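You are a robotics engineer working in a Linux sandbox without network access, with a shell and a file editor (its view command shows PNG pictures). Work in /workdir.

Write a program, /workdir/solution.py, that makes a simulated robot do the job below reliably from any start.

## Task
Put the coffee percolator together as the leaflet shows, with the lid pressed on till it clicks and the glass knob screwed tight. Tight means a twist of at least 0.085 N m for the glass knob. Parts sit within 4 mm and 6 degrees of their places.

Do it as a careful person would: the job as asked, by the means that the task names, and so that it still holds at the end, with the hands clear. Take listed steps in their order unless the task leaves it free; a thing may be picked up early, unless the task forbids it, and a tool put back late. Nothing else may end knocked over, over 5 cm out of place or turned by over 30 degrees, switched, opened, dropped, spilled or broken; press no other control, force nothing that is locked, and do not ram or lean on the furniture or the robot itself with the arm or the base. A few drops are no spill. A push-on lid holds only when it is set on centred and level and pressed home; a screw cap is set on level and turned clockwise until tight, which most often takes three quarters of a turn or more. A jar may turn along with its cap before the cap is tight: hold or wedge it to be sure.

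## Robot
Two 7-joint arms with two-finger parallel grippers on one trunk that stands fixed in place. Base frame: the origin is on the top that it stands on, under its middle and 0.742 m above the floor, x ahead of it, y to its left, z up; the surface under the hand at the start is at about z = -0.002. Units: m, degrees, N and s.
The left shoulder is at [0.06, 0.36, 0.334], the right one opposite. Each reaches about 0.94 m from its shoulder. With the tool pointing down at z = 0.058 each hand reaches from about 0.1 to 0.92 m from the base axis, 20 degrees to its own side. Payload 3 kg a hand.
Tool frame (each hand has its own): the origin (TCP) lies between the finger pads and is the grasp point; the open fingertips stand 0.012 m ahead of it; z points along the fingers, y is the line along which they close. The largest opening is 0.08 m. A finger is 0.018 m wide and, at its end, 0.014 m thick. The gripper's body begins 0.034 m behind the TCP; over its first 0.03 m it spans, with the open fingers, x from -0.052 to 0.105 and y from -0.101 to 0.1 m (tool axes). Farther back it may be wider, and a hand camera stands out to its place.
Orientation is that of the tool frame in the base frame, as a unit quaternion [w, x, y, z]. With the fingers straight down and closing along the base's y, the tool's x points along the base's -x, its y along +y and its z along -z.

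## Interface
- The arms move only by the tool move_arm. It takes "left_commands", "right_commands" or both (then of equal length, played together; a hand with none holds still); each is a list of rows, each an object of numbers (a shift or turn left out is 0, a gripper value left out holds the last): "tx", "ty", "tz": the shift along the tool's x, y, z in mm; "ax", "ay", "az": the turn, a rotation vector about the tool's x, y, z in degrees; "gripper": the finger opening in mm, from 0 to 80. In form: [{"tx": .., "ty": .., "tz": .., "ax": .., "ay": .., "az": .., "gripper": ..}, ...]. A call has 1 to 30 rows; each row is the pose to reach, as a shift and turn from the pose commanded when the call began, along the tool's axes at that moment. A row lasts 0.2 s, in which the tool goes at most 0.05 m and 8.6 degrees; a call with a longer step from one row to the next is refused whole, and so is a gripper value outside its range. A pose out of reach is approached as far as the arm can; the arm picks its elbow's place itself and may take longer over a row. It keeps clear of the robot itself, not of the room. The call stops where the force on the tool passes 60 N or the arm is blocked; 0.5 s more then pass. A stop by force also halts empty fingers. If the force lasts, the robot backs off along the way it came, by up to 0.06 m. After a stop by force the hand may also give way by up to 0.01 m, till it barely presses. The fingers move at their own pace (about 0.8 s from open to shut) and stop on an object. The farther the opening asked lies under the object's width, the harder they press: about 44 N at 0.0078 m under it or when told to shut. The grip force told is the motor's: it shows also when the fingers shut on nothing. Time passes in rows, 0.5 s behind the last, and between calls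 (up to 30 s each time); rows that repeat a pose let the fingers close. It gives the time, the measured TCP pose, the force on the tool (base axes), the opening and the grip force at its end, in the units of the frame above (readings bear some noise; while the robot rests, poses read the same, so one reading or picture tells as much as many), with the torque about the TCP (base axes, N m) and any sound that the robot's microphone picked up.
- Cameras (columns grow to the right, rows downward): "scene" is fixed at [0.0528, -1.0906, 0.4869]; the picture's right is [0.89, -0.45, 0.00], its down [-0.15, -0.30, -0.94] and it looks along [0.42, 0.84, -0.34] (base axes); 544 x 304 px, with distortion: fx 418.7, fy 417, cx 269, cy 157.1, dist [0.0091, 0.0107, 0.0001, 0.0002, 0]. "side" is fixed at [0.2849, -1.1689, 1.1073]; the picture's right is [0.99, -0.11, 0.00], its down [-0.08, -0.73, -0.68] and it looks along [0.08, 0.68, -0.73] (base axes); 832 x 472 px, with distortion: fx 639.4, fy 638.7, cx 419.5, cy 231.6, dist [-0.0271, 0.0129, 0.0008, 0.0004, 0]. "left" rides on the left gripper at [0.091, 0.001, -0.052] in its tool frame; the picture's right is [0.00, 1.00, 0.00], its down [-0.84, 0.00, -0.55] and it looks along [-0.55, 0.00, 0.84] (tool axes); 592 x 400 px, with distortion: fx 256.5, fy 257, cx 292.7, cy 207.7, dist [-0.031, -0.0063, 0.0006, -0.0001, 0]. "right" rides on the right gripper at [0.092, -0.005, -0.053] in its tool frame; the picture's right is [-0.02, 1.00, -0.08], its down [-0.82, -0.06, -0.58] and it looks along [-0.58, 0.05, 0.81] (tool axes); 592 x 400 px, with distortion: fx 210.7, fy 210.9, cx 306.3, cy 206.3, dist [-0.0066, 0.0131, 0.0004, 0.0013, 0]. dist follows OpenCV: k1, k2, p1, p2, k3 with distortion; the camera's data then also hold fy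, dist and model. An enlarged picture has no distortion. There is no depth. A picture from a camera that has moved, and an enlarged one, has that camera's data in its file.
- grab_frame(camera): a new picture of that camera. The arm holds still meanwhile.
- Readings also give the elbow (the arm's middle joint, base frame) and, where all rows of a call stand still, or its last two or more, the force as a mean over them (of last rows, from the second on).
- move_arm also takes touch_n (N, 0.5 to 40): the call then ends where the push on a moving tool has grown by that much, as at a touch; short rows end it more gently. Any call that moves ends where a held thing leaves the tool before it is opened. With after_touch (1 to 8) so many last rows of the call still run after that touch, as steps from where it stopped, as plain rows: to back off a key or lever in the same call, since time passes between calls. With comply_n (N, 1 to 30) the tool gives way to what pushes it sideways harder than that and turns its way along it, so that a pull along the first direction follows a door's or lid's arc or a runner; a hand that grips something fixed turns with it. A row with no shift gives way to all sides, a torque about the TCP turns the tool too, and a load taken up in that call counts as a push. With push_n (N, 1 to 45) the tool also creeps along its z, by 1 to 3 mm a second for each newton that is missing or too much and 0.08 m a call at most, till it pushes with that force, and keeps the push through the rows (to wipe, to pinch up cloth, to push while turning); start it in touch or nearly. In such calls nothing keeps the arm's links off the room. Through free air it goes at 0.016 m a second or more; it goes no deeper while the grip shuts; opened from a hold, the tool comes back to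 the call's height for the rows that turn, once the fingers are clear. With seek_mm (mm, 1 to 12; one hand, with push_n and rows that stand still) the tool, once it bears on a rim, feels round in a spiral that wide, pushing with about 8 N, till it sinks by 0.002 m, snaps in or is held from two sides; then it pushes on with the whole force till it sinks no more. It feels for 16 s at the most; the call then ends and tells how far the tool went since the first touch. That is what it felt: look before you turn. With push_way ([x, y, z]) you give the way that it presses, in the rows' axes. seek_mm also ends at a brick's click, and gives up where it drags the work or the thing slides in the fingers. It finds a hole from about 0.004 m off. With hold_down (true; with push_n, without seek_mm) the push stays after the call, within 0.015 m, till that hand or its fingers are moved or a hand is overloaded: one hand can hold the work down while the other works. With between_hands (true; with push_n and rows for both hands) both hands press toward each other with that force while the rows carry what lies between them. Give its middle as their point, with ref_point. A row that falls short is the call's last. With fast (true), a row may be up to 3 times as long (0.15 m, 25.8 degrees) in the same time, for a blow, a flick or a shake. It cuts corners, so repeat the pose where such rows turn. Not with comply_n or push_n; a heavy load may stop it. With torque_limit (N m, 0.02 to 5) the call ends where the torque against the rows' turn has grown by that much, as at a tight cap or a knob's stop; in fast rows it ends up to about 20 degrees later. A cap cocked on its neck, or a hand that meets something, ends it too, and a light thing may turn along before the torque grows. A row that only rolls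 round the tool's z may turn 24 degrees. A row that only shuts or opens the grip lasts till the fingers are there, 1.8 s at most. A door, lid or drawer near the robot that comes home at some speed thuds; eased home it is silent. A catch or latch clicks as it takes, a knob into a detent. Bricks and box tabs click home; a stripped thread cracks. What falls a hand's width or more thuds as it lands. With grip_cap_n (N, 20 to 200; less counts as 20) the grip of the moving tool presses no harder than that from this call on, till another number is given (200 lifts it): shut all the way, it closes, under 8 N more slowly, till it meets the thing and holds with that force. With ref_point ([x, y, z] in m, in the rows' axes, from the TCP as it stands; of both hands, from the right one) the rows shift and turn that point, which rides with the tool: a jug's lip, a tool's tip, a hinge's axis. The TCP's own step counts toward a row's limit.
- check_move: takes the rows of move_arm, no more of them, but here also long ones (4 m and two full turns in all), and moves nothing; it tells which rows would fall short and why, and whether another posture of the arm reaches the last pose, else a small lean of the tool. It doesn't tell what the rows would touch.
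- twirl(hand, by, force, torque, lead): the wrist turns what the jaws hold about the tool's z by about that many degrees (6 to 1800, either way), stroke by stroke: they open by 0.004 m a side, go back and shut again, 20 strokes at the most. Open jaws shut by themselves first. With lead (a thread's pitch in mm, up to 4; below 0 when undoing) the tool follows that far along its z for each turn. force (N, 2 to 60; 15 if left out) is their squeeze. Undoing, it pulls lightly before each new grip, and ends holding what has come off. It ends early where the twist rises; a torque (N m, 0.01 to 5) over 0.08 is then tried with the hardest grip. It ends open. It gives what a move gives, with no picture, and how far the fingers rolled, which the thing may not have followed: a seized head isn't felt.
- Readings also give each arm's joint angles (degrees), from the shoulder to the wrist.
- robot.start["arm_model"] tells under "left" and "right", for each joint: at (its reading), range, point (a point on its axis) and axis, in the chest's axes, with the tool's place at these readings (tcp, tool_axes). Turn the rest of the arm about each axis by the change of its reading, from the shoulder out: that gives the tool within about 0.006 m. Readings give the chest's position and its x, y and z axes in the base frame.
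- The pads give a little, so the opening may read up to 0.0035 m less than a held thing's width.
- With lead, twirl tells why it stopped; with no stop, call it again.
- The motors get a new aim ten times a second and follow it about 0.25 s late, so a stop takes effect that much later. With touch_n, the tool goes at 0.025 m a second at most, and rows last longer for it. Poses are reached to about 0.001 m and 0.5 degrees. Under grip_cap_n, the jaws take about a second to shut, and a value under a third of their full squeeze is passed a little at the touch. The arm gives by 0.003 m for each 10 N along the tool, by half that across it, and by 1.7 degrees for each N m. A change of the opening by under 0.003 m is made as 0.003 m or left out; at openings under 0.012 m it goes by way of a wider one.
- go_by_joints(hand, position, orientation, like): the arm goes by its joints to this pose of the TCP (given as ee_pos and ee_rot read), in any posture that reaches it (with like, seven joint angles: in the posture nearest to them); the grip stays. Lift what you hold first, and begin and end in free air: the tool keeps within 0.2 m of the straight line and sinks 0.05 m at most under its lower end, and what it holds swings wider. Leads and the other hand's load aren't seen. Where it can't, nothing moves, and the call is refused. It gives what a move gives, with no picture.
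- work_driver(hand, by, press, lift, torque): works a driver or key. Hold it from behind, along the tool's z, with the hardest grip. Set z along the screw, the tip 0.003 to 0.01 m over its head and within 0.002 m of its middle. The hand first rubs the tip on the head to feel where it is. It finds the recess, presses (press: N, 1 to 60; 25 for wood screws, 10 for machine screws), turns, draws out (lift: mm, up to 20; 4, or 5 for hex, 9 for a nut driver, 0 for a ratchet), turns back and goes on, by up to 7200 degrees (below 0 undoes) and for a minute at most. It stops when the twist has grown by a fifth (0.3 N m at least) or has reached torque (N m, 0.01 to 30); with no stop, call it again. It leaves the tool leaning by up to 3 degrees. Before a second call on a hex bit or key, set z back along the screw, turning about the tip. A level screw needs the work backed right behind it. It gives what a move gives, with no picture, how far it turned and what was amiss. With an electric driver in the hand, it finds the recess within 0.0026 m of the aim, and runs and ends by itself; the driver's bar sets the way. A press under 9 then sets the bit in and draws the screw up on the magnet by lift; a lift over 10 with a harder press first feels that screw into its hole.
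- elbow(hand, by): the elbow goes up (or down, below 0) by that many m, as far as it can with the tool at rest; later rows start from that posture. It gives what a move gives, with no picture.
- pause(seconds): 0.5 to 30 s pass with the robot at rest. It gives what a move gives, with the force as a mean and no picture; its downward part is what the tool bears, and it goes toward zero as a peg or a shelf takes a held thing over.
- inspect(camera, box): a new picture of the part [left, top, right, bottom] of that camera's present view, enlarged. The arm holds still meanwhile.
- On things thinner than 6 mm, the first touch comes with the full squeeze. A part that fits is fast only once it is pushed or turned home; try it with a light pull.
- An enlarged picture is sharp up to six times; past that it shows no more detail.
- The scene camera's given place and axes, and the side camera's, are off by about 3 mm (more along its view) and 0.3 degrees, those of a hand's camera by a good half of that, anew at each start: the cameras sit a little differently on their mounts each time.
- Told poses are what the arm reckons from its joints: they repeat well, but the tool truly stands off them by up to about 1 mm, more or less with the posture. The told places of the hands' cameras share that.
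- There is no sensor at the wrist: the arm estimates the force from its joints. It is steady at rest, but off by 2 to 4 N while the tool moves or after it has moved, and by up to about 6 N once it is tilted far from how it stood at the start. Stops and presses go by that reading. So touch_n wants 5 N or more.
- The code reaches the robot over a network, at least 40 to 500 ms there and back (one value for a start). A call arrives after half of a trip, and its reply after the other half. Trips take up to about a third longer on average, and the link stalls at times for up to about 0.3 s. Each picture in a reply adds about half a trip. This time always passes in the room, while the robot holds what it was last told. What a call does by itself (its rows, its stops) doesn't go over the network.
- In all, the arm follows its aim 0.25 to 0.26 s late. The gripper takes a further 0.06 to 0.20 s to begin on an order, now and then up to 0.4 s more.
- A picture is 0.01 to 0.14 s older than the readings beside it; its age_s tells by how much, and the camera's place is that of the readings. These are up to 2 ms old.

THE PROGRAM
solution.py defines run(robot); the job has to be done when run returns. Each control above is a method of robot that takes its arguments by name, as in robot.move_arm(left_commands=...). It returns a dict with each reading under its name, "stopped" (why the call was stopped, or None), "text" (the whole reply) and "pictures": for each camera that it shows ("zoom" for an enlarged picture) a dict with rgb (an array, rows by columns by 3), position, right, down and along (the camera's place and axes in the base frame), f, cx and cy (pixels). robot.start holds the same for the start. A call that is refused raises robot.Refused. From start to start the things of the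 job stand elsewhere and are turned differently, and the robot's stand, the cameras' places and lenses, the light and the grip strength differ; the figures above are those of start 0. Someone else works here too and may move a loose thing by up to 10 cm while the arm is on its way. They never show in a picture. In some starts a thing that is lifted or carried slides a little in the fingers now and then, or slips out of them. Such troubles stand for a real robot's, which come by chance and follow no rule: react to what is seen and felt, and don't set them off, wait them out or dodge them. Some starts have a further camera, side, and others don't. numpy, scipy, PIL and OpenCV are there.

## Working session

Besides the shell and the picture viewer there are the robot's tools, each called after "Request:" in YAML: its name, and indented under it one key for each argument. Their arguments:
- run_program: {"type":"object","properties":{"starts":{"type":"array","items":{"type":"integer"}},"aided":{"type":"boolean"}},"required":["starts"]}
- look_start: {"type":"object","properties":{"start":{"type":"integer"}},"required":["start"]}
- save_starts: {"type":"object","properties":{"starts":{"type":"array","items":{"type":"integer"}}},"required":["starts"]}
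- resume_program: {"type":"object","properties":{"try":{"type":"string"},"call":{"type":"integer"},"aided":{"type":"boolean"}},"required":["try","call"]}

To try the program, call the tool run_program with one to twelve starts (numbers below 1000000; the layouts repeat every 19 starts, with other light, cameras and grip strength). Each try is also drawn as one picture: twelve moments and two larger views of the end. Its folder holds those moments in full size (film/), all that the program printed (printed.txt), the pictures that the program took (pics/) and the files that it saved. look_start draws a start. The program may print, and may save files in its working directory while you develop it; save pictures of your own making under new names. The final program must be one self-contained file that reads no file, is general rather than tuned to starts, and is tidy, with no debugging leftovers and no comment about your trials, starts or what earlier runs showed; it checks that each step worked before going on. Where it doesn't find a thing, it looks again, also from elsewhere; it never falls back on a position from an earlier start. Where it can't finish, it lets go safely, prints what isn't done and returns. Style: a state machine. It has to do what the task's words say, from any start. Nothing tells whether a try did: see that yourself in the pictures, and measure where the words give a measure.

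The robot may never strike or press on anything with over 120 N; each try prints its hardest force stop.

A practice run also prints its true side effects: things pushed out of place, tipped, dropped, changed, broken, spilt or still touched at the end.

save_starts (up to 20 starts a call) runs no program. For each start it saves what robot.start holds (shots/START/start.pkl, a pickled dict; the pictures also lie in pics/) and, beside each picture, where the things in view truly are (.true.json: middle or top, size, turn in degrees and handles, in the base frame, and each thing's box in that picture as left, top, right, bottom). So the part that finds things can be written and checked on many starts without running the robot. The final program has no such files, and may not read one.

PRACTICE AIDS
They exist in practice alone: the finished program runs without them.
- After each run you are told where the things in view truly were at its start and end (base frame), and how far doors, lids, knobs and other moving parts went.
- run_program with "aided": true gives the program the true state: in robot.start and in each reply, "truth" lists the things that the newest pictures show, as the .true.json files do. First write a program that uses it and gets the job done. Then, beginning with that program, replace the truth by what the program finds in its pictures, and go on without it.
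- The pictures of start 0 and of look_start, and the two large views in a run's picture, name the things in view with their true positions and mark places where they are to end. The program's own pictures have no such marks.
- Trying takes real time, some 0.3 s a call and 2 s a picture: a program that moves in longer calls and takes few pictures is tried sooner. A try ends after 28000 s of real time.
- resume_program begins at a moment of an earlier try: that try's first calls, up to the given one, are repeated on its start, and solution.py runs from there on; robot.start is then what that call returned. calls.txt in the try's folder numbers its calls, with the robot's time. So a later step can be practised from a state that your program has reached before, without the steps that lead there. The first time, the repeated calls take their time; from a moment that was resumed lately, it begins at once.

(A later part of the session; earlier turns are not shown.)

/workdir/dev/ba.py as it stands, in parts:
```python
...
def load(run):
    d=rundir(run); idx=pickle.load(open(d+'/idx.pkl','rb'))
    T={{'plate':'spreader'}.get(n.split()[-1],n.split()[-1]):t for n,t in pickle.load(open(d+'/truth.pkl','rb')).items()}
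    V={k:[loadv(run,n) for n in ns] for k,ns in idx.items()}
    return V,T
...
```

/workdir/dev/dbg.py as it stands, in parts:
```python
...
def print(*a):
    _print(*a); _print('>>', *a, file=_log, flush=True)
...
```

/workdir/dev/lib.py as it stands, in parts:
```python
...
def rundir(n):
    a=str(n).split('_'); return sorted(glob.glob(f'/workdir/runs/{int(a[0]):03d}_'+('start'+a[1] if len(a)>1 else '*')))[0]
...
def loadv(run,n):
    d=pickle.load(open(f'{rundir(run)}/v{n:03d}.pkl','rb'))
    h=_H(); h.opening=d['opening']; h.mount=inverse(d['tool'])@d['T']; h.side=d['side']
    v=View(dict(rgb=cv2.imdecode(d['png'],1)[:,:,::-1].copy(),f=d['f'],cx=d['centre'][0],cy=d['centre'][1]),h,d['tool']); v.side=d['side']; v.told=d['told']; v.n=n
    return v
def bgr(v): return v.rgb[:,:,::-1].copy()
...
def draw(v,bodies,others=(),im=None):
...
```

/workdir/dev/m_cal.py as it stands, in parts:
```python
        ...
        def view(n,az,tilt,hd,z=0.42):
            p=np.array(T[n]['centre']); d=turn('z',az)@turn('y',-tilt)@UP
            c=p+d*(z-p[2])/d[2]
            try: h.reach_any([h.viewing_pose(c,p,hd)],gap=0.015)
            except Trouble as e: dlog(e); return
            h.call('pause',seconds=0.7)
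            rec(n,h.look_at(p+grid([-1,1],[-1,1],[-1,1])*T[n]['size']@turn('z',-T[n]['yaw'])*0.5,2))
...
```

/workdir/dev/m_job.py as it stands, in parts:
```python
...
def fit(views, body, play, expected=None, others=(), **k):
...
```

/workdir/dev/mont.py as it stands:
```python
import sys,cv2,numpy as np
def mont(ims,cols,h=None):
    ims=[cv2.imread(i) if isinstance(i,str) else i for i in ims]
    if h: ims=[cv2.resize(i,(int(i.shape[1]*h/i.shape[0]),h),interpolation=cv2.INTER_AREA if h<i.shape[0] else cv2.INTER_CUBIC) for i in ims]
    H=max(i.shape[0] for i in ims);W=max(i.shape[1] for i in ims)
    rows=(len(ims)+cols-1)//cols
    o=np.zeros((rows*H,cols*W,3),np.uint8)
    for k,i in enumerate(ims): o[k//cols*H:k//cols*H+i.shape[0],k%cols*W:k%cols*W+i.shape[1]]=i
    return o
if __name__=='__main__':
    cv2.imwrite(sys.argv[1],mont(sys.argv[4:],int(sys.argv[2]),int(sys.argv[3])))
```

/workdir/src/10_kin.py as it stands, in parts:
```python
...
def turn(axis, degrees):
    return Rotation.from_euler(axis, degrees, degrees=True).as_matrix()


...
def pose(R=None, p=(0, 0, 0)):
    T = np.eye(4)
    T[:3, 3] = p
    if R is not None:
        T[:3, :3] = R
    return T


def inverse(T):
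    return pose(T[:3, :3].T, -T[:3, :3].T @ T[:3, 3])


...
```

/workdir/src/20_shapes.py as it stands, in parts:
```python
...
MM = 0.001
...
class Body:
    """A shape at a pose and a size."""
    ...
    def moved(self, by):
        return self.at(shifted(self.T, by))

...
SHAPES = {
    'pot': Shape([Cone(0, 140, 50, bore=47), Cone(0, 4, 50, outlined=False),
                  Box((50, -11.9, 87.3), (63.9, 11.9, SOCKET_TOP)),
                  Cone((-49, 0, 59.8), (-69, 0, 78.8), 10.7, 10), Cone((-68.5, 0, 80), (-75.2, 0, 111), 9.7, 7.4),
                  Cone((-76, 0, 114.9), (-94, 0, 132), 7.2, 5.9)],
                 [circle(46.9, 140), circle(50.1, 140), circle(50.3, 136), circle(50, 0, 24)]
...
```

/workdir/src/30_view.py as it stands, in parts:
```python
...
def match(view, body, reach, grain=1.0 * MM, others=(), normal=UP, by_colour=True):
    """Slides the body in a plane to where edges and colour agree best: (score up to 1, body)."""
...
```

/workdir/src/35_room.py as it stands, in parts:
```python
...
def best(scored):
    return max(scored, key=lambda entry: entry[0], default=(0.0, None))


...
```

```bash
cd /workdir && cat > dev/f.py <<'E'
from lib import *
d=rundir(sys.argv[1]); ims=[]
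for n in sys.argv[4:]:
    im=cv2.imread(f'{d}/f{int(n):03d}.jpg') if int(n)>0 and glob.glob(f'{d}/f{int(n):03d}.jpg') else bgr(loadv(sys.argv[1],abs(int(n))))
    ims.append(im)
cv2.imwrite('/workdir/pics/a.png',mont(ims,int(sys.argv[2]),int(sys.argv[3])))
E
grep -v paus runs/012_start5/log.txt | sed -n '12,200p' | sed 's/ q \[[^]]*\]//; s/, /,/g' | cut -c1-330
```

```text
37 move r t 45.6 [0.4058,-0.0224,0.2648] F [1.2,2.2,1.2] Mz 0.1 op 0.0297 0.0   
38 go_b r t 48.5 [0.4364,0.1557,0.1822] F [-0.4,-0.5,0.0] Mz -0.1 op 0.0297 0.1  dq2.4  
   fit take stem v21 ag 0.92 at [439.3 156.1  -7.1] d [-1.2  0.1 -0.3] tilt 0.0 yaw -3.9 
41 move r t 50.8 [0.4395,0.1559,0.1574] F [-0.5,0.3,1.8] Mz 0.1 op 0.0297 0.0   
42 move r t 52.9 [0.4384,0.1566,0.1229] F [0.1,-0.9,0.8] Mz 0.1 op 0.0297 0.2  {'touch_n': 10} 
43 move r t 54.5 [0.4387,0.1566,0.1228] F [-0.3,-1.0,0.7] Mz 0.05 op 0.0077 34.6  {'grip_cap_n': 30} 
44 move r t 56.0 [0.439,0.1565,0.1924] F [0.4,0.0,-0.6] Mz -0.14 op 0.0077 34.5   
45 go_b r t 57.8 [0.5604,-0.179,0.4363] F [-0.4,0.3,0.1] Mz -0.17 op 0.0077 34.9  dq1.4  
46 go_b r t 59.5 [0.321,-0.026,0.2762] F [0.6,-0.8,1.7] Mz -0.11 op 0.0077 34.3  dq0.6  
   fit sight stem v22 ag 0.99 at [321.9 -25.1 145.2] d [-0.1  0.5 -0.8] tilt 0.2 yaw 29.9 
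   fit see_pot pot v23 ag 0.95 at [366.2 -37.4  -6.8] d [-0.6 -0.1 -0.3] tilt 0.0 yaw -74.7 
50 move r t 62.2 [0.3652,-0.0375,0.2706] F [-1.5,0.4,0.7] Mz -0.06 op 0.0077 34.2   
51 move r t 68.2 [0.3656,-0.0388,0.1386] F [-0.2,-0.6,1.6] Mz 0.26 op 0.0077 34.1  {'touch_n': 6} 
52 move r t 70.0 [0.3654,-0.0369,0.1299] F [-0.1,-1.2,2.1] Mz 0.23 op 0.0077 34.0  {'touch_n': 6} 
53 move r t 71.4 [0.366,-0.0362,0.1269] F [-0.3,-1.3,5.2] Mz 0.17 op 0.0077 34.3  {'touch_n': 6} 
>> stem height 3.1090668674898723 release 4
54 move r t 72.3 [0.3656,-0.0373,0.1258] F [-0.2,-0.7,2.9] Mz -0.05 op 0.0198 0.0   
55 move r t 73.9 [0.3648,-0.0366,0.1954] F [-0.9,-1.2,0.3] Mz -0.22 op 0.0198 0.1   
56 go_b r t 75.7 [0.3428,-0.0463,0.2941] F [-0.9,-1.1,-0.3] Mz -0.09 op 0.0198 0.1  dq0.4  
   fit see_pot pot v24 ag 0.99 at [366.2 -38.3  -6.5] d [0.1 0.1 0.3] tilt 0.0 yaw -74.7 
   fit verify stem v25 ag 0.97 at [366.7 -37.4  -0.9] d [0.5 0.9 1.8] tilt 0.2 yaw -74.7 
>> stem verify 0.97 [-0.7271  0.7253  1.8477] 0.20264303085711866
60 go_b r t 80.4 [0.3247,-0.546,0.6129] F [-0.2,0.3,0.7] Mz 0.06 op 0.0198 0.0  dq1.9  
61 move l t 81.6 [0.3252,0.5455,0.6121] F [-0.7,2.0,1.0] Mz -0.05 op 0.0352 0.1   
62 go_b l t 83.9 [0.4926,0.2177,0.4761] F [-1.5,1.0,-0.1] Mz -0.08 op 0.0352 0.0  dq0.1  
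63 go_b l t 85.5 [0.2858,-0.1093,0.3828] F [-1.2,1.8,0.6] Mz 0.01 op 0.0352 0.1  dq1.3  
64 go_b l t 88.4 [0.2186,-0.0961,0.0673] F [-0.1,0.7,-0.2] Mz 0.07 op 0.0352 0.1  dq2.3  
   fit take spring v26 ag 0.81 at [220.8 -93.5  -7. ] d [-0.3 -0.3 -0.1] tilt 0.0 yaw 0.1 
67 move l t 90.7 [0.22,-0.0936,0.0414] F [-0.2,1.8,1.8] Mz 0.14 op 0.0352 0.0   
68 move l t 91.5 [0.221,-0.0942,0.0426] F [-0.6,1.7,1.5] Mz 0.19 op 0.0352 0.1   
69 move l t 92.3 [0.2213,-0.093,0.0415] F [-0.6,1.8,1.5] Mz 0.28 op 0.0352 0.1   
70 move l t 93.0 [0.22,-0.0936,0.0416] F [0.5,1.9,1.6] Mz 0.26 op 0.0352 0.0   
71 move l t 95.0 [0.2208,-0.0929,0.0073] F [-0.8,1.0,0.6] Mz 0.37 op 0.0352 0.1  {'touch_n': 10} 
72 move l t 97.1 [0.2203,-0.0935,0.0071] F [-1.1,1.0,0.6] Mz 0.34 op 0.0123 24.8  {'grip_cap_n': 30} 
73 move l t 98.7 [0.2205,-0.0932,0.0772] F [-0.8,-0.3,-1.3] Mz 0.1 op 0.0123 23.8   
74 go_b l t 101.8 [0.2387,-0.1143,0.7879] F [-0.3,-1.3,-1.4] Mz 0.39 op 0.0121 23.4  dq0.3  
75 go_b l t 104.1 [0.4092,-0.0266,0.1661] F [-0.4,1.4,-0.3] Mz 0.16 op 0.0121 23.1  dq3.1  
   fit sight spring v27 ag 0.87 at [408.2 -27.3 153.3] d [-1.  -0.2  0.5] tilt 1.4 yaw 135.4 
   fit see_pot pot v28 ag 0.95 at [364.  -37.6  -7.2] d [ 0.7 -0.2 -0.7] tilt 0.0 yaw -74.9 
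   fit sight stem v29 ag 0.94 at [364.3 -36.7  -3.1] d [-0.  -0.4  0.2] tilt 0.0 yaw -74.9 
80 move l t 107.0 [0.3654,-0.0363,0.1591] F [-0.1,1.9,0.6] Mz 0.22 op 0.0121 23.2   
81 move l t 108.0 [0.3653,-0.0362,0.1545] F [-0.8,1.6,1.8] Mz 0.22 op 0.0121 23.9  {'touch_n': 6} 
82 move l t 109.5 [0.3656,-0.0362,0.1471] F [-0.3,1.2,2.0] Mz 0.24 op 0.0121 23.5  {'touch_n': 6} 
83 move l t 111.3 [0.3653,-0.0363,0.1199] F [-0.4,1.0,1.1] Mz 0.02 op 0.0121 23.3  {'touch_n': 6} 
84 move l t 112.7 [0.3652,-0.0361,0.1139] F [-1.0,1.0,0.9] Mz 0.19 op 0.0121 23.3  {'touch_n': 6} 
>> spring height 111.37019208726426 release 114
85 move l t 113.7 [0.3651,-0.0361,0.1139] F [-0.9,1.0,0.8] Mz 0.19 op 0.0251 0.1   
86 move l t 115.2 [0.3636,-0.0369,0.1849] F [-0.8,2.2,-0.1] Mz 0.05 op 0.0251 0.1   
87 go_b l t 116.9 [0.4064,-0.0489,0.2918] F [-0.4,0.8,-1.9] Mz 0.14 op 0.0251 0.0  dq2.6  
   fit see_pot pot v30 ag 0.99 at [364.9 -38.3  -6. ] d [-0.2  0.2  1.2] tilt 0.0 yaw -74.9 
   fit verify spring v31 ag 0.86 at [365.5 -38.4  60.2] d [ 0.6 -0.1  0.9] tilt 1.6 yaw -74.8 
>> spring verify 0.86 [0.2962 0.5647 0.9596] 1.6046794017177481
91 move l t 119.9 [0.4063,-0.049,0.2915] F [-0.4,1.0,-1.8] Mz 0.15 op 0.0352 0.1   
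92 go_b l t 121.7 [0.4455,-0.2115,0.0951] F [-0.7,0.6,0.8] Mz 0.2 op 0.0352 0.0  dq0.6  
   fit take basket v32 ag 0.76 at [ 445.8 -210.8   -9.5] d [ 1.1 -0.7 -1.9] tilt 0.0 yaw -0.9 
95 move l t 124.0 [0.4454,-0.2105,0.0678] F [-0.2,1.0,1.2] Mz 0.23 op 0.0352 0.1   
96 move l t 126.0 [0.4456,-0.2108,0.0329] F [-1.1,0.6,0.5] Mz 0.15 op 0.0352 0.0  {'touch_n': 10} 
97 move l t 128.1 [0.4454,-0.2107,0.033] F [-0.6,0.2,0.7] Mz 0.1 op 0.013 25.6  {'grip_cap_n': 30} 
98 move l t 129.6 [0.4461,-0.2108,0.1029] F [-2.2,0.5,-2.4] Mz 0.07 op 0.013 24.9   
99 go_b l t 131.5 [0.625,0.1661,0.3887] F [-1.5,0.3,-0.5] Mz 0.21 op 0.013 25.7  dq3.6  
100 go_b l t 133.8 [0.408,-0.0263,0.1956] F [0.5,1.3,-0.4] Mz 0.22 op 0.013 25.1  dq5.3  
   fit sight basket v33 ag 0.87 at [409.1 -25.9 152.9] d [ 0.1  0.5 -0.8] tilt 0.2 yaw 45.0 
   fit see_pot pot v34 ag 0.97 at [364.2 -37.8  -6.9] d [ 0.4 -0.3 -0.9] tilt 0.0 yaw -74.9 
   fit sight stem v35 ag 0.93 at [365.  -36.9  -2.9] d [ 0.2 -0.1  0.1] tilt 0.0 yaw -74.9 
105 move l t 136.7 [0.3647,-0.0378,0.19] F [0.4,1.8,-0.5] Mz -0.03 op 0.013 24.5   
106 move l t 137.5 [0.3644,-0.0377,0.1856] F [-0.9,1.2,0.2] Mz 0.33 op 0.013 25.1  {'touch_n': 6} 
107 move l t 139.1 [0.3646,-0.0378,0.1782] F [-0.6,0.5,-0.2] Mz 0.17 op 0.013 25.0  {'touch_n': 6} 
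108 move l t 141.8 [0.3642,-0.0382,0.123] F [-0.4,0.4,0.3] Mz 0.06 op 0.013 25.0  {'touch_n': 6} 
109 move l t 143.2 [0.3644,-0.0386,0.1175] F [-1.2,0.0,0.2] Mz 0.21 op 0.013 24.9  {'touch_n': 6} 
>> basket height 83.99593611849782 release 85.6
110 move l t 144.2 [0.3645,-0.0386,0.1176] F [-1.3,0.0,0.8] Mz 0.21 op 0.026 0.0   
111 move l t 145.7 [0.3636,-0.038,0.1882] F [-0.9,0.2,-1.2] Mz -0.14 op 0.026 0.0   
112 go_b l t 147.4 [0.4065,-0.0488,0.2929] F [-0.7,0.3,0.4] Mz -0.01 op 0.026 0.0  dq1.0  
   fit see_pot pot v36 ag 0.99 at [365.2 -38.5  -5.9] d [-0.4 -0.   1. ] tilt 0.0 yaw -74.9 
   fit verify basket v37 ag 0.92 at [366.2 -38.9  76.1] d [ 1.  -0.4 -0.7] tilt 0.1 yaw -74.9 
>> basket verify 0.92 [ 0.6626  0.8732 -0.7399] 0.09811752457743675
116 move l t 150.2 [0.4065,-0.0488,0.2924] F [-0.9,0.5,0.2] Mz 0.01 op 0.0451 0.1   
117 go_b l t 152.4 [0.4736,0.2474,0.0689] F [0.6,-0.4,0.1] Mz 0.12 op 0.0451 0.1  dq1.7  
   fit take spreader v38 ag 0.97 at [473.4 247.8  -8.3] d [ 0.9  0.3 -0.9] tilt 0.0 yaw -5.0 
120 move l t 154.7 [0.4736,0.2477,0.0423] F [-0.7,1.3,0.2] Mz 0.11 op 0.0451 0.0   
121 move l t 156.6 [0.4737,0.2473,0.0074] F [-0.5,1.3,0.6] Mz 0.27 op 0.0451 0.1  {'touch_n': 10} 
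122 move l t 158.7 [0.4734,0.2472,0.0073] F [-0.2,1.9,0.8] Mz 0.13 op 0.0224 25.1  {'grip_cap_n': 30} 
123 move l t 160.3 [0.4737,0.2472,0.0782] F [-1.3,1.1,-1.5] Mz 0.19 op 0.0224 24.7   
124 go_b l t 162.9 [0.6084,0.2689,0.3444] F [-0.6,2.0,-0.3] Mz 0.26 op 0.0224 23.8  dq5.4  
125 go_b l t 165.9 [0.4084,-0.0267,0.1692] F [-1.3,1.3,-1.4] Mz 0.15 op 0.0224 25.0  dq1.9  
   fit sight spreader v39 ag 0.94 at [409.  -26.3 151.7] d [ 0.3  0.6 -2.2] tilt 0.3 yaw -14.6 
   fit see_pot pot v40 ag 0.94 at [364.3 -37.6  -7. ] d [ 0.7 -0.3 -1.2] tilt 0.0 yaw -74.9 
   fit sight basket v41 ag 0.51 at [365.  -38.6  75.6] d [-0.5  0.2 -0. ] tilt 0.0 yaw -74.9 
130 move l t 168.8 [0.3651,-0.0393,0.1646] F [-1.7,0.8,-0.3] Mz 0.2 op 0.0224 25.1   
131 move l t 169.6 [0.3641,-0.0391,0.1646] F [-1.8,0.7,0.0] Mz 0.15 op 0.0224 24.4   
132 move l t 170.9 [0.3643,-0.0395,0.148] F [-1.6,0.3,-0.1] Mz 0.26 op 0.0224 24.7  {'touch_n': 6} 
133 move l t 172.5 [0.3644,-0.0394,0.1394] F [-0.8,0.8,-0.1] Mz 0.26 op 0.0224 24.6  {'touch_n': 6} 
134 move l t 173.9 [0.3645,-0.0395,0.1345] F [-0.9,0.7,0.8] Mz 0.21 op 0.0224 24.6  {'touch_n': 6} 
>> spreader height 128.15777015837614 release 129.6
135 move l t 174.8 [0.3645,-0.0395,0.1344] F [-0.8,0.5,1.0] Mz 0.22 op 0.0354 0.0   
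136 move l t 176.4 [0.3638,-0.0389,0.2042] F [-0.8,0.2,-0.8] Mz 0.27 op 0.0354 0.1   
137 go_b l t 178.0 [0.4068,-0.0484,0.2921] F [-0.7,1.0,-1.1] Mz 0.11 op 0.0354 0.0  dq0.3  
   fit see_pot pot v42 ag 0.99 at [365.2 -38.4  -5.9] d [-0.2  0.2  1.1] tilt 0.0 yaw -74.8 
   fit verify spreader v43 ag 0.96 at [366.2 -39.7 118. ] d [ 1.  -1.3 -1.2] tilt 0.0 yaw -74.8 
>> spreader verify 0.96 [ 1.5253  0.662  -1.275 ] 0.03271006659251573
141 go_b l t 182.0 [0.5152,0.2873,0.4665] F [-0.8,0.2,0.8] Mz 0.23 op 0.0354 0.0  dq1.4  
142 go_b l t 184.8 [0.3261,0.545,0.6127] F [-1.3,0.5,-1.3] Mz 0.32 op 0.0354 0.0  dq1.8  
143 move r t 186.0 [0.3254,-0.5458,0.6125] F [-1.2,-0.2,1.0] Mz 0.09 op 0.0568 0.1   
144 go_b r t 188.3 [0.5741,-0.1923,0.3828] F [-0.6,-0.8,1.9] Mz 0.04 op 0.0568 0.0  dq3.0  
145 go_b r t 190.4 [0.2323,0.2008,0.084] F [-0.2,-1.0,0.9] Mz -0.2 op 0.0568 0.0  dq1.5  
   fit take lid v44 ag 0.97 at [233.9 200.4  -8.6] d [ 0.2  0.6 -0.8] tilt 0.0 yaw -5.2 
148 move r t 192.7 [0.2333,0.2001,0.0578] F [-0.3,0.0,1.9] Mz 0.12 op 0.0568 0.2   
149 move r t 193.5 [0.2349,0.2005,0.058] F [-1.0,0.2,1.8] Mz 0.14 op 0.0568 0.0   
150 move r t 194.2 [0.2332,0.1999,0.0589] F [-0.3,-0.2,1.8] Mz 0.1 op 0.0568 0.0   
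151 move r t 195.0 [0.2341,0.201,0.0577] F [-0.1,-0.2,2.2] Mz 0.04 op 0.0568 0.0   
152 move r t 197.0 [0.2337,0.2006,0.0226] F [-0.2,-0.1,1.4] Mz 0.1 op 0.0568 0.2  {'touch_n': 10} 
153 move r t 199.1 [0.2345,0.2007,0.0229] F [-0.7,-0.3,1.9] Mz -0.03 op 0.0343 25.4  {'grip_cap_n': 30} 
154 move r t 200.7 [0.2341,0.2007,0.0935] F [-0.7,-0.4,-1.8] Mz -0.14 op 0.0343 24.7   
155 go_b r t 203.2 [0.5591,-0.124,0.3725] F [-0.8,-1.0,-1.3] Mz 0.05 op 0.0339 24.0  dq12.0  
156 go_b r t 205.1 [0.3263,-0.0159,0.1851] F [0.2,-0.1,-0.4] Mz 0.03 op 0.0339 23.6  dq1.4  
   fit sight lid v45 ag 0.95 at [325.9 -16.  153.2] d [ 0.   0.1 -0.6] tilt 0.3 yaw 60.1 
   fit see_pot pot v46 ag 0.97 at [365.9 -38.   -7.2] d [-0.7 -0.3 -1.2] tilt 0.0 yaw -74.6 
160 move r t 207.8 [0.3657,-0.0383,0.1785] F [-1.1,-0.5,-0.3] Mz -0.06 op 0.0339 24.1   
161 move r t 209.0 [0.3654,-0.0382,0.1639] F [-0.2,-0.8,0.5] Mz 0.17 op 0.0339 23.5  {'touch_n': 6} 
162 move r t 210.6 [0.3654,-0.0381,0.1561] F [-0.7,-1.1,0.4] Mz 0.13 op 0.0339 24.2  {'touch_n': 6} 
163 move r t 212.1 [0.3657,-0.0378,0.154] F [-1.4,-2.8,2.3] Mz 0.15 op 0.0339 24.1  {'touch_n': 6} ["stopped in row 4 (right hand): the force on the tool changed by as much as was asked; the commanded pose now lies on the row's line,as far along as the tool got"]
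>> lid height 133.64548498360898 release 133
164 move r t 215.7 [0.3685,-0.0346,0.151] F [-4.4,-3.9,43.1] Mz 0.12 op 0.0339 23.5  {'push_n': 45} ['heard: snap']
>> lid height 130.5427274753799 release 133
165 move r t 217.6 [0.3687,-0.0346,0.151] F [-0.5,-0.9,1.2] Mz 0.08 op 0.0469 0.1   
166 move r t 219.1 [0.365,-0.0378,0.2034] F [-1.0,-0.6,0.9] Mz -0.16 op 0.0469 0.1   
>> lid: the right hand did not arrive: out of reach
>> seated 4 cpu 20
```

```bash
cd /workdir && grep "fit measure" runs/012_start5/log.txt; cd dev; python3 f.py 12 4 300 19 20 22 23 26 27 29 31 33 34 35 39 41 43 45 46
```

```text
   fit measure_pot pot v20 ag 0.84 at [365.2 -37.9  -6.5] d [ 0.   0.2 -1.3] tilt 0.0 yaw -74.7 s 0.9656
```

View /workdir/pics/a.png

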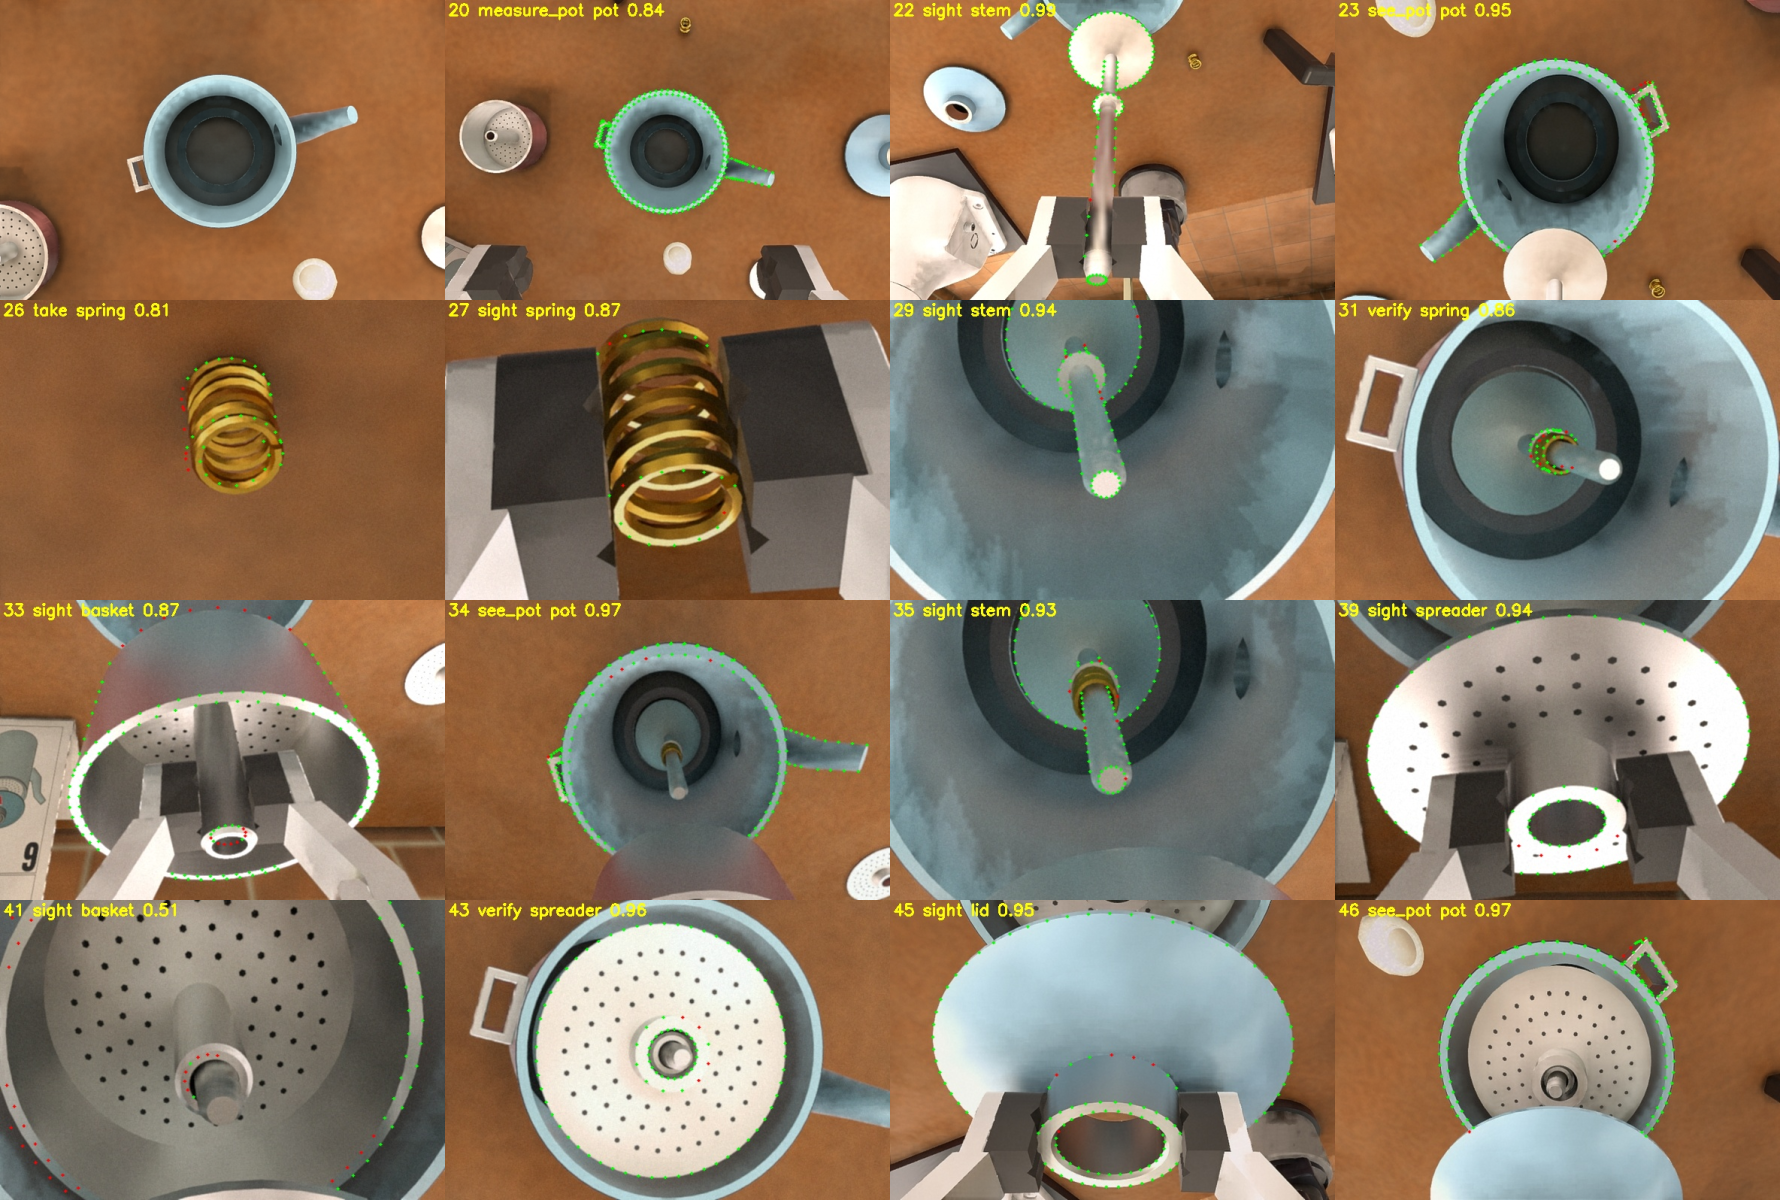

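```bash
cd /workdir/dev; cat > t.py <<'E'
from lib import *
for s in (0.9656,0.975):
  for n in (19,20,23,24,28,30,46):
    v=loadv('12',n); b=Body(SHAPES['pot'],pose(turn('z',-74.7),(0.3652,-0.038,-0.0065-(s-0.9656)*0.3)),s)
    _,b=match(v,b,0.003,0.5*MM,by_colour=False)
    ag,b=fit([v],b,(5,5,10,0,0,3,0),reaches=(1.5,1,1,.7,.5,.5)); print(s,n,v.side,round(v.eye[2],3),round(ag,2),(b.T[:3,3]*1000).round(1))
FM=pickle.load(open('fm.pkl','rb'))
for n in (24,30):
    v=loadv('12',n); print(((inverse(v.tool)@v.T)[:3,3]-FM['11_5',v.side][:3,3])*1000)
E
python3 t.py
```

```text
0.9656 19 right 0.574 0.98 [364.8 -37.6  -4.1]
0.9656 20 right 0.354 1.0 [365.4 -38.   -6.5]
0.9656 23 right 0.327 0.85 [366.2 -37.4  -6.9]
0.9656 24 right 0.373 1.0 [366.2 -38.3  -6.5]
0.9656 28 left 0.217 0.94 [364.  -37.5  -7.3]
0.9656 30 left 0.372 0.99 [364.9 -38.4  -5.6]
0.9656 46 right 0.236 0.71 [365.9 -38.   -7.6]
0.975 19 right 0.574 0.98 [364.8 -37.6  -9.7]
0.975 20 right 0.354 0.99 [365.4 -38.  -10. ]
0.975 23 right 0.327 0.85 [365.8 -37.2 -10.2]
0.975 24 right 0.373 1.0 [366.1 -37.7 -10.1]
0.975 28 left 0.217 0.94 [364.4 -37.4  -9.5]
0.975 30 left 0.372 0.99 [364.7 -37.8  -9.3]
0.975 46 right 0.236 0.71 [365.6 -37.8  -9.9]
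[-0.1999  0.3553 -0.2681]
[ 0.9072  1.0473 -0.4861]
```

```bash
cd /workdir/dev; cat > t.py <<'E'
from lib import *
FM=pickle.load(open('fm.pkl','rb')); ims=[]
def cal(view,play):
    along = view.T[:3, 2]
    guesses = [match(view, view.gripper.moved(depth * MM * along), 7 * MM, 0.4 * MM, normal=along)[1] for depth in range(-9, 10, 3)]
    return best(fit([view], guess, play, view.gripper, about=view.T) for guess in guesses)
for run,n,key in [('12',1,'11_5'),('12',10,'11_5'),('11_5',9,'11_5'),('11_5',10,'11_5'),('11_5',39,'11_5'),('10',9,'10'),('10',10,'10'),('10',38,'10'),('10',39,'10')]:
  for play in ((3, 3, 5, 0, 0, 0.03, 0),):
    v=loadv(run,n); ag,b=cal(v,play); m=inverse(b.T)@v.T
    print(run,n,round(ag,2),(m[:3,3]-FM[key,v.side][:3,3])*1000,(m[:3,3]-v.told[:3,3])*1000,(v.told[:3,3])*1000)
E
python3 t.py
```

```text
12 1 0.69 [ 0.9072  1.0473 -0.4861] [-2.6464  0.8979  0.701 ] [ 84.932   -3.5609 -50.8494]
12 10 0.89 [-0.1999  0.3553 -0.2681] [ 1.8427  0.774  -3.0202] [ 83.9043   5.3036 -48.0921]
11_5 9 0.94 [ 0.1104  0.5357 -0.0579] [-3.4432  0.3863  1.1293] [ 84.932   -3.5609 -50.8494]
11_5 10 0.88 [ 0.0751  0.3684 -0.0084] [-3.4784  0.219   1.1787] [ 84.932   -3.5609 -50.8494]
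11_5 39 0.86 [-0.2157  0.3629 -0.2248] [ 1.8269  0.7817 -2.9769] [ 83.9043   5.3036 -48.0921]
10 9 1.0 [ 0.0209  0.536  -0.1281] [ 1.2795  0.001  -3.8837] [ 91.984   -0.6686 -54.1275]
10 10 1.0 [-0.1698  0.4057  0.1023] [ 1.0888 -0.1292 -3.6533] [ 91.984   -0.6686 -54.1275]
10 38 1.0 [-0.0562  0.3853 -0.1417] [ 1.6207  0.2862 -2.4954] [ 85.8032   2.5594 -53.3629]
10 39 1.0 [-0.0877  0.2912 -0.0439] [ 1.5891  0.1921 -2.3976] [ 85.8032   2.5594 -53.3629]
```

```bash
cd /workdir/dev; cat > t.py <<'E'
from lib import *
view=loadv('12',1); along = view.T[:3, 2]; ims=[]
for depth in range(-6, 7, 2):
    sc,g=match(view, view.gripper.moved(depth * MM * along), 7 * MM, 0.4 * MM, normal=along)
    ag,b=fit([view], g, (3, 3, 5, 0, 0, 0.03, 0), view.gripper, about=view.T); m=inverse(b.T)@view.T
    print(depth,round(sc,2),round(ag,2),(m[:3,3]-view.told[:3,3])*1000)
    if depth==-2: cv2.imwrite('../pics/a.png',cv2.resize(draw(view,[b]),None,fx=1.6,fy=1.6))
E
python3 t.py; head -8 ../runs/012_start5/log.txt | cut -c1-200
```

```text
-6 0.57 0.57 [-6.8758 -1.8821  4.9771]
-4 0.7 0.62 [-3.4557  0.3739  2.5735]
-2 0.74 0.91 [-3.4234  0.3763  1.1291]
0 0.62 0.69 [-2.6464  0.8979  0.701 ]
2 0.55 0.56 [ 0.1292  2.7154 -1.4926]
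4 0.47 0.56 [ 0.1634 -2.2453 -1.4575]
6 0.48 0.41 [ 2.9785 -4.2474 -3.988 ]
1 move l t 1.4 [0.4744, 0.2779, 0.3806] F [-1.0, 0.5, -0.6] Mz -0.04 op 0.0801 0.1 q [4, -24, 5, 136, 2, 67, 9]   
2 move r t 2.5 [0.5598, -0.1758, 0.38] F [-0.6, 1.1, 0.2] Mz 0.08 op 0.0801 0.2 q [15, -4, 5, 116, 0, 67, 19]   
3 go_b r t 4.8 [0.3249, -0.546, 0.6123] F [-0.2, 0.2, 0.3] Mz -0.01 op 0.0801 0.1 q [-33, -35, -1, 110, 0, 105, -34]  dq1.9  
4 go_b l t 6.9 [0.4428, 0.4577, 0.5112] F [0.7, 0.7, -1.5] Mz 0.01 op 0.0801 0.1 q [-4, -6, -6, 97, -4, 121, -7]  dq2.8  
5 paus r t 8.0 [0.3248, -0.5461, 0.6123] F [-0.2, 0.0, 0.5] Mz 0.02 op 0.0801 0.0 q [-33, -35, -1, 110, 0, 105, -34]  {'seconds': 0.6} 
11 go_b l t 11.2 [0.4708, 0.1283, 0.5132] F [-0.9, 0.4, -0.9] Mz -0.01 op 0.0801 0.0 q [11, 4, 10, 85, 15, 118, 32]  dq6.5  
12 paus r t 12.3 [0.3251, -0.5457, 0.6123] F [-0.3, 0.2, 0.0] Mz -0.02 op 0.0801 0.0 q [-33, -35, -1, 110, 0, 105, -34]  {'seconds': 0.6} 
17 go_b l t 15.9 [0.325, 0.5456, 0.6124] F [-0.4, 1.6, 0.4] Mz 0.04 op 0.0801 0.1 q [-33, -34, -1, 109, 0, 105, -34]  dq1.9  
```

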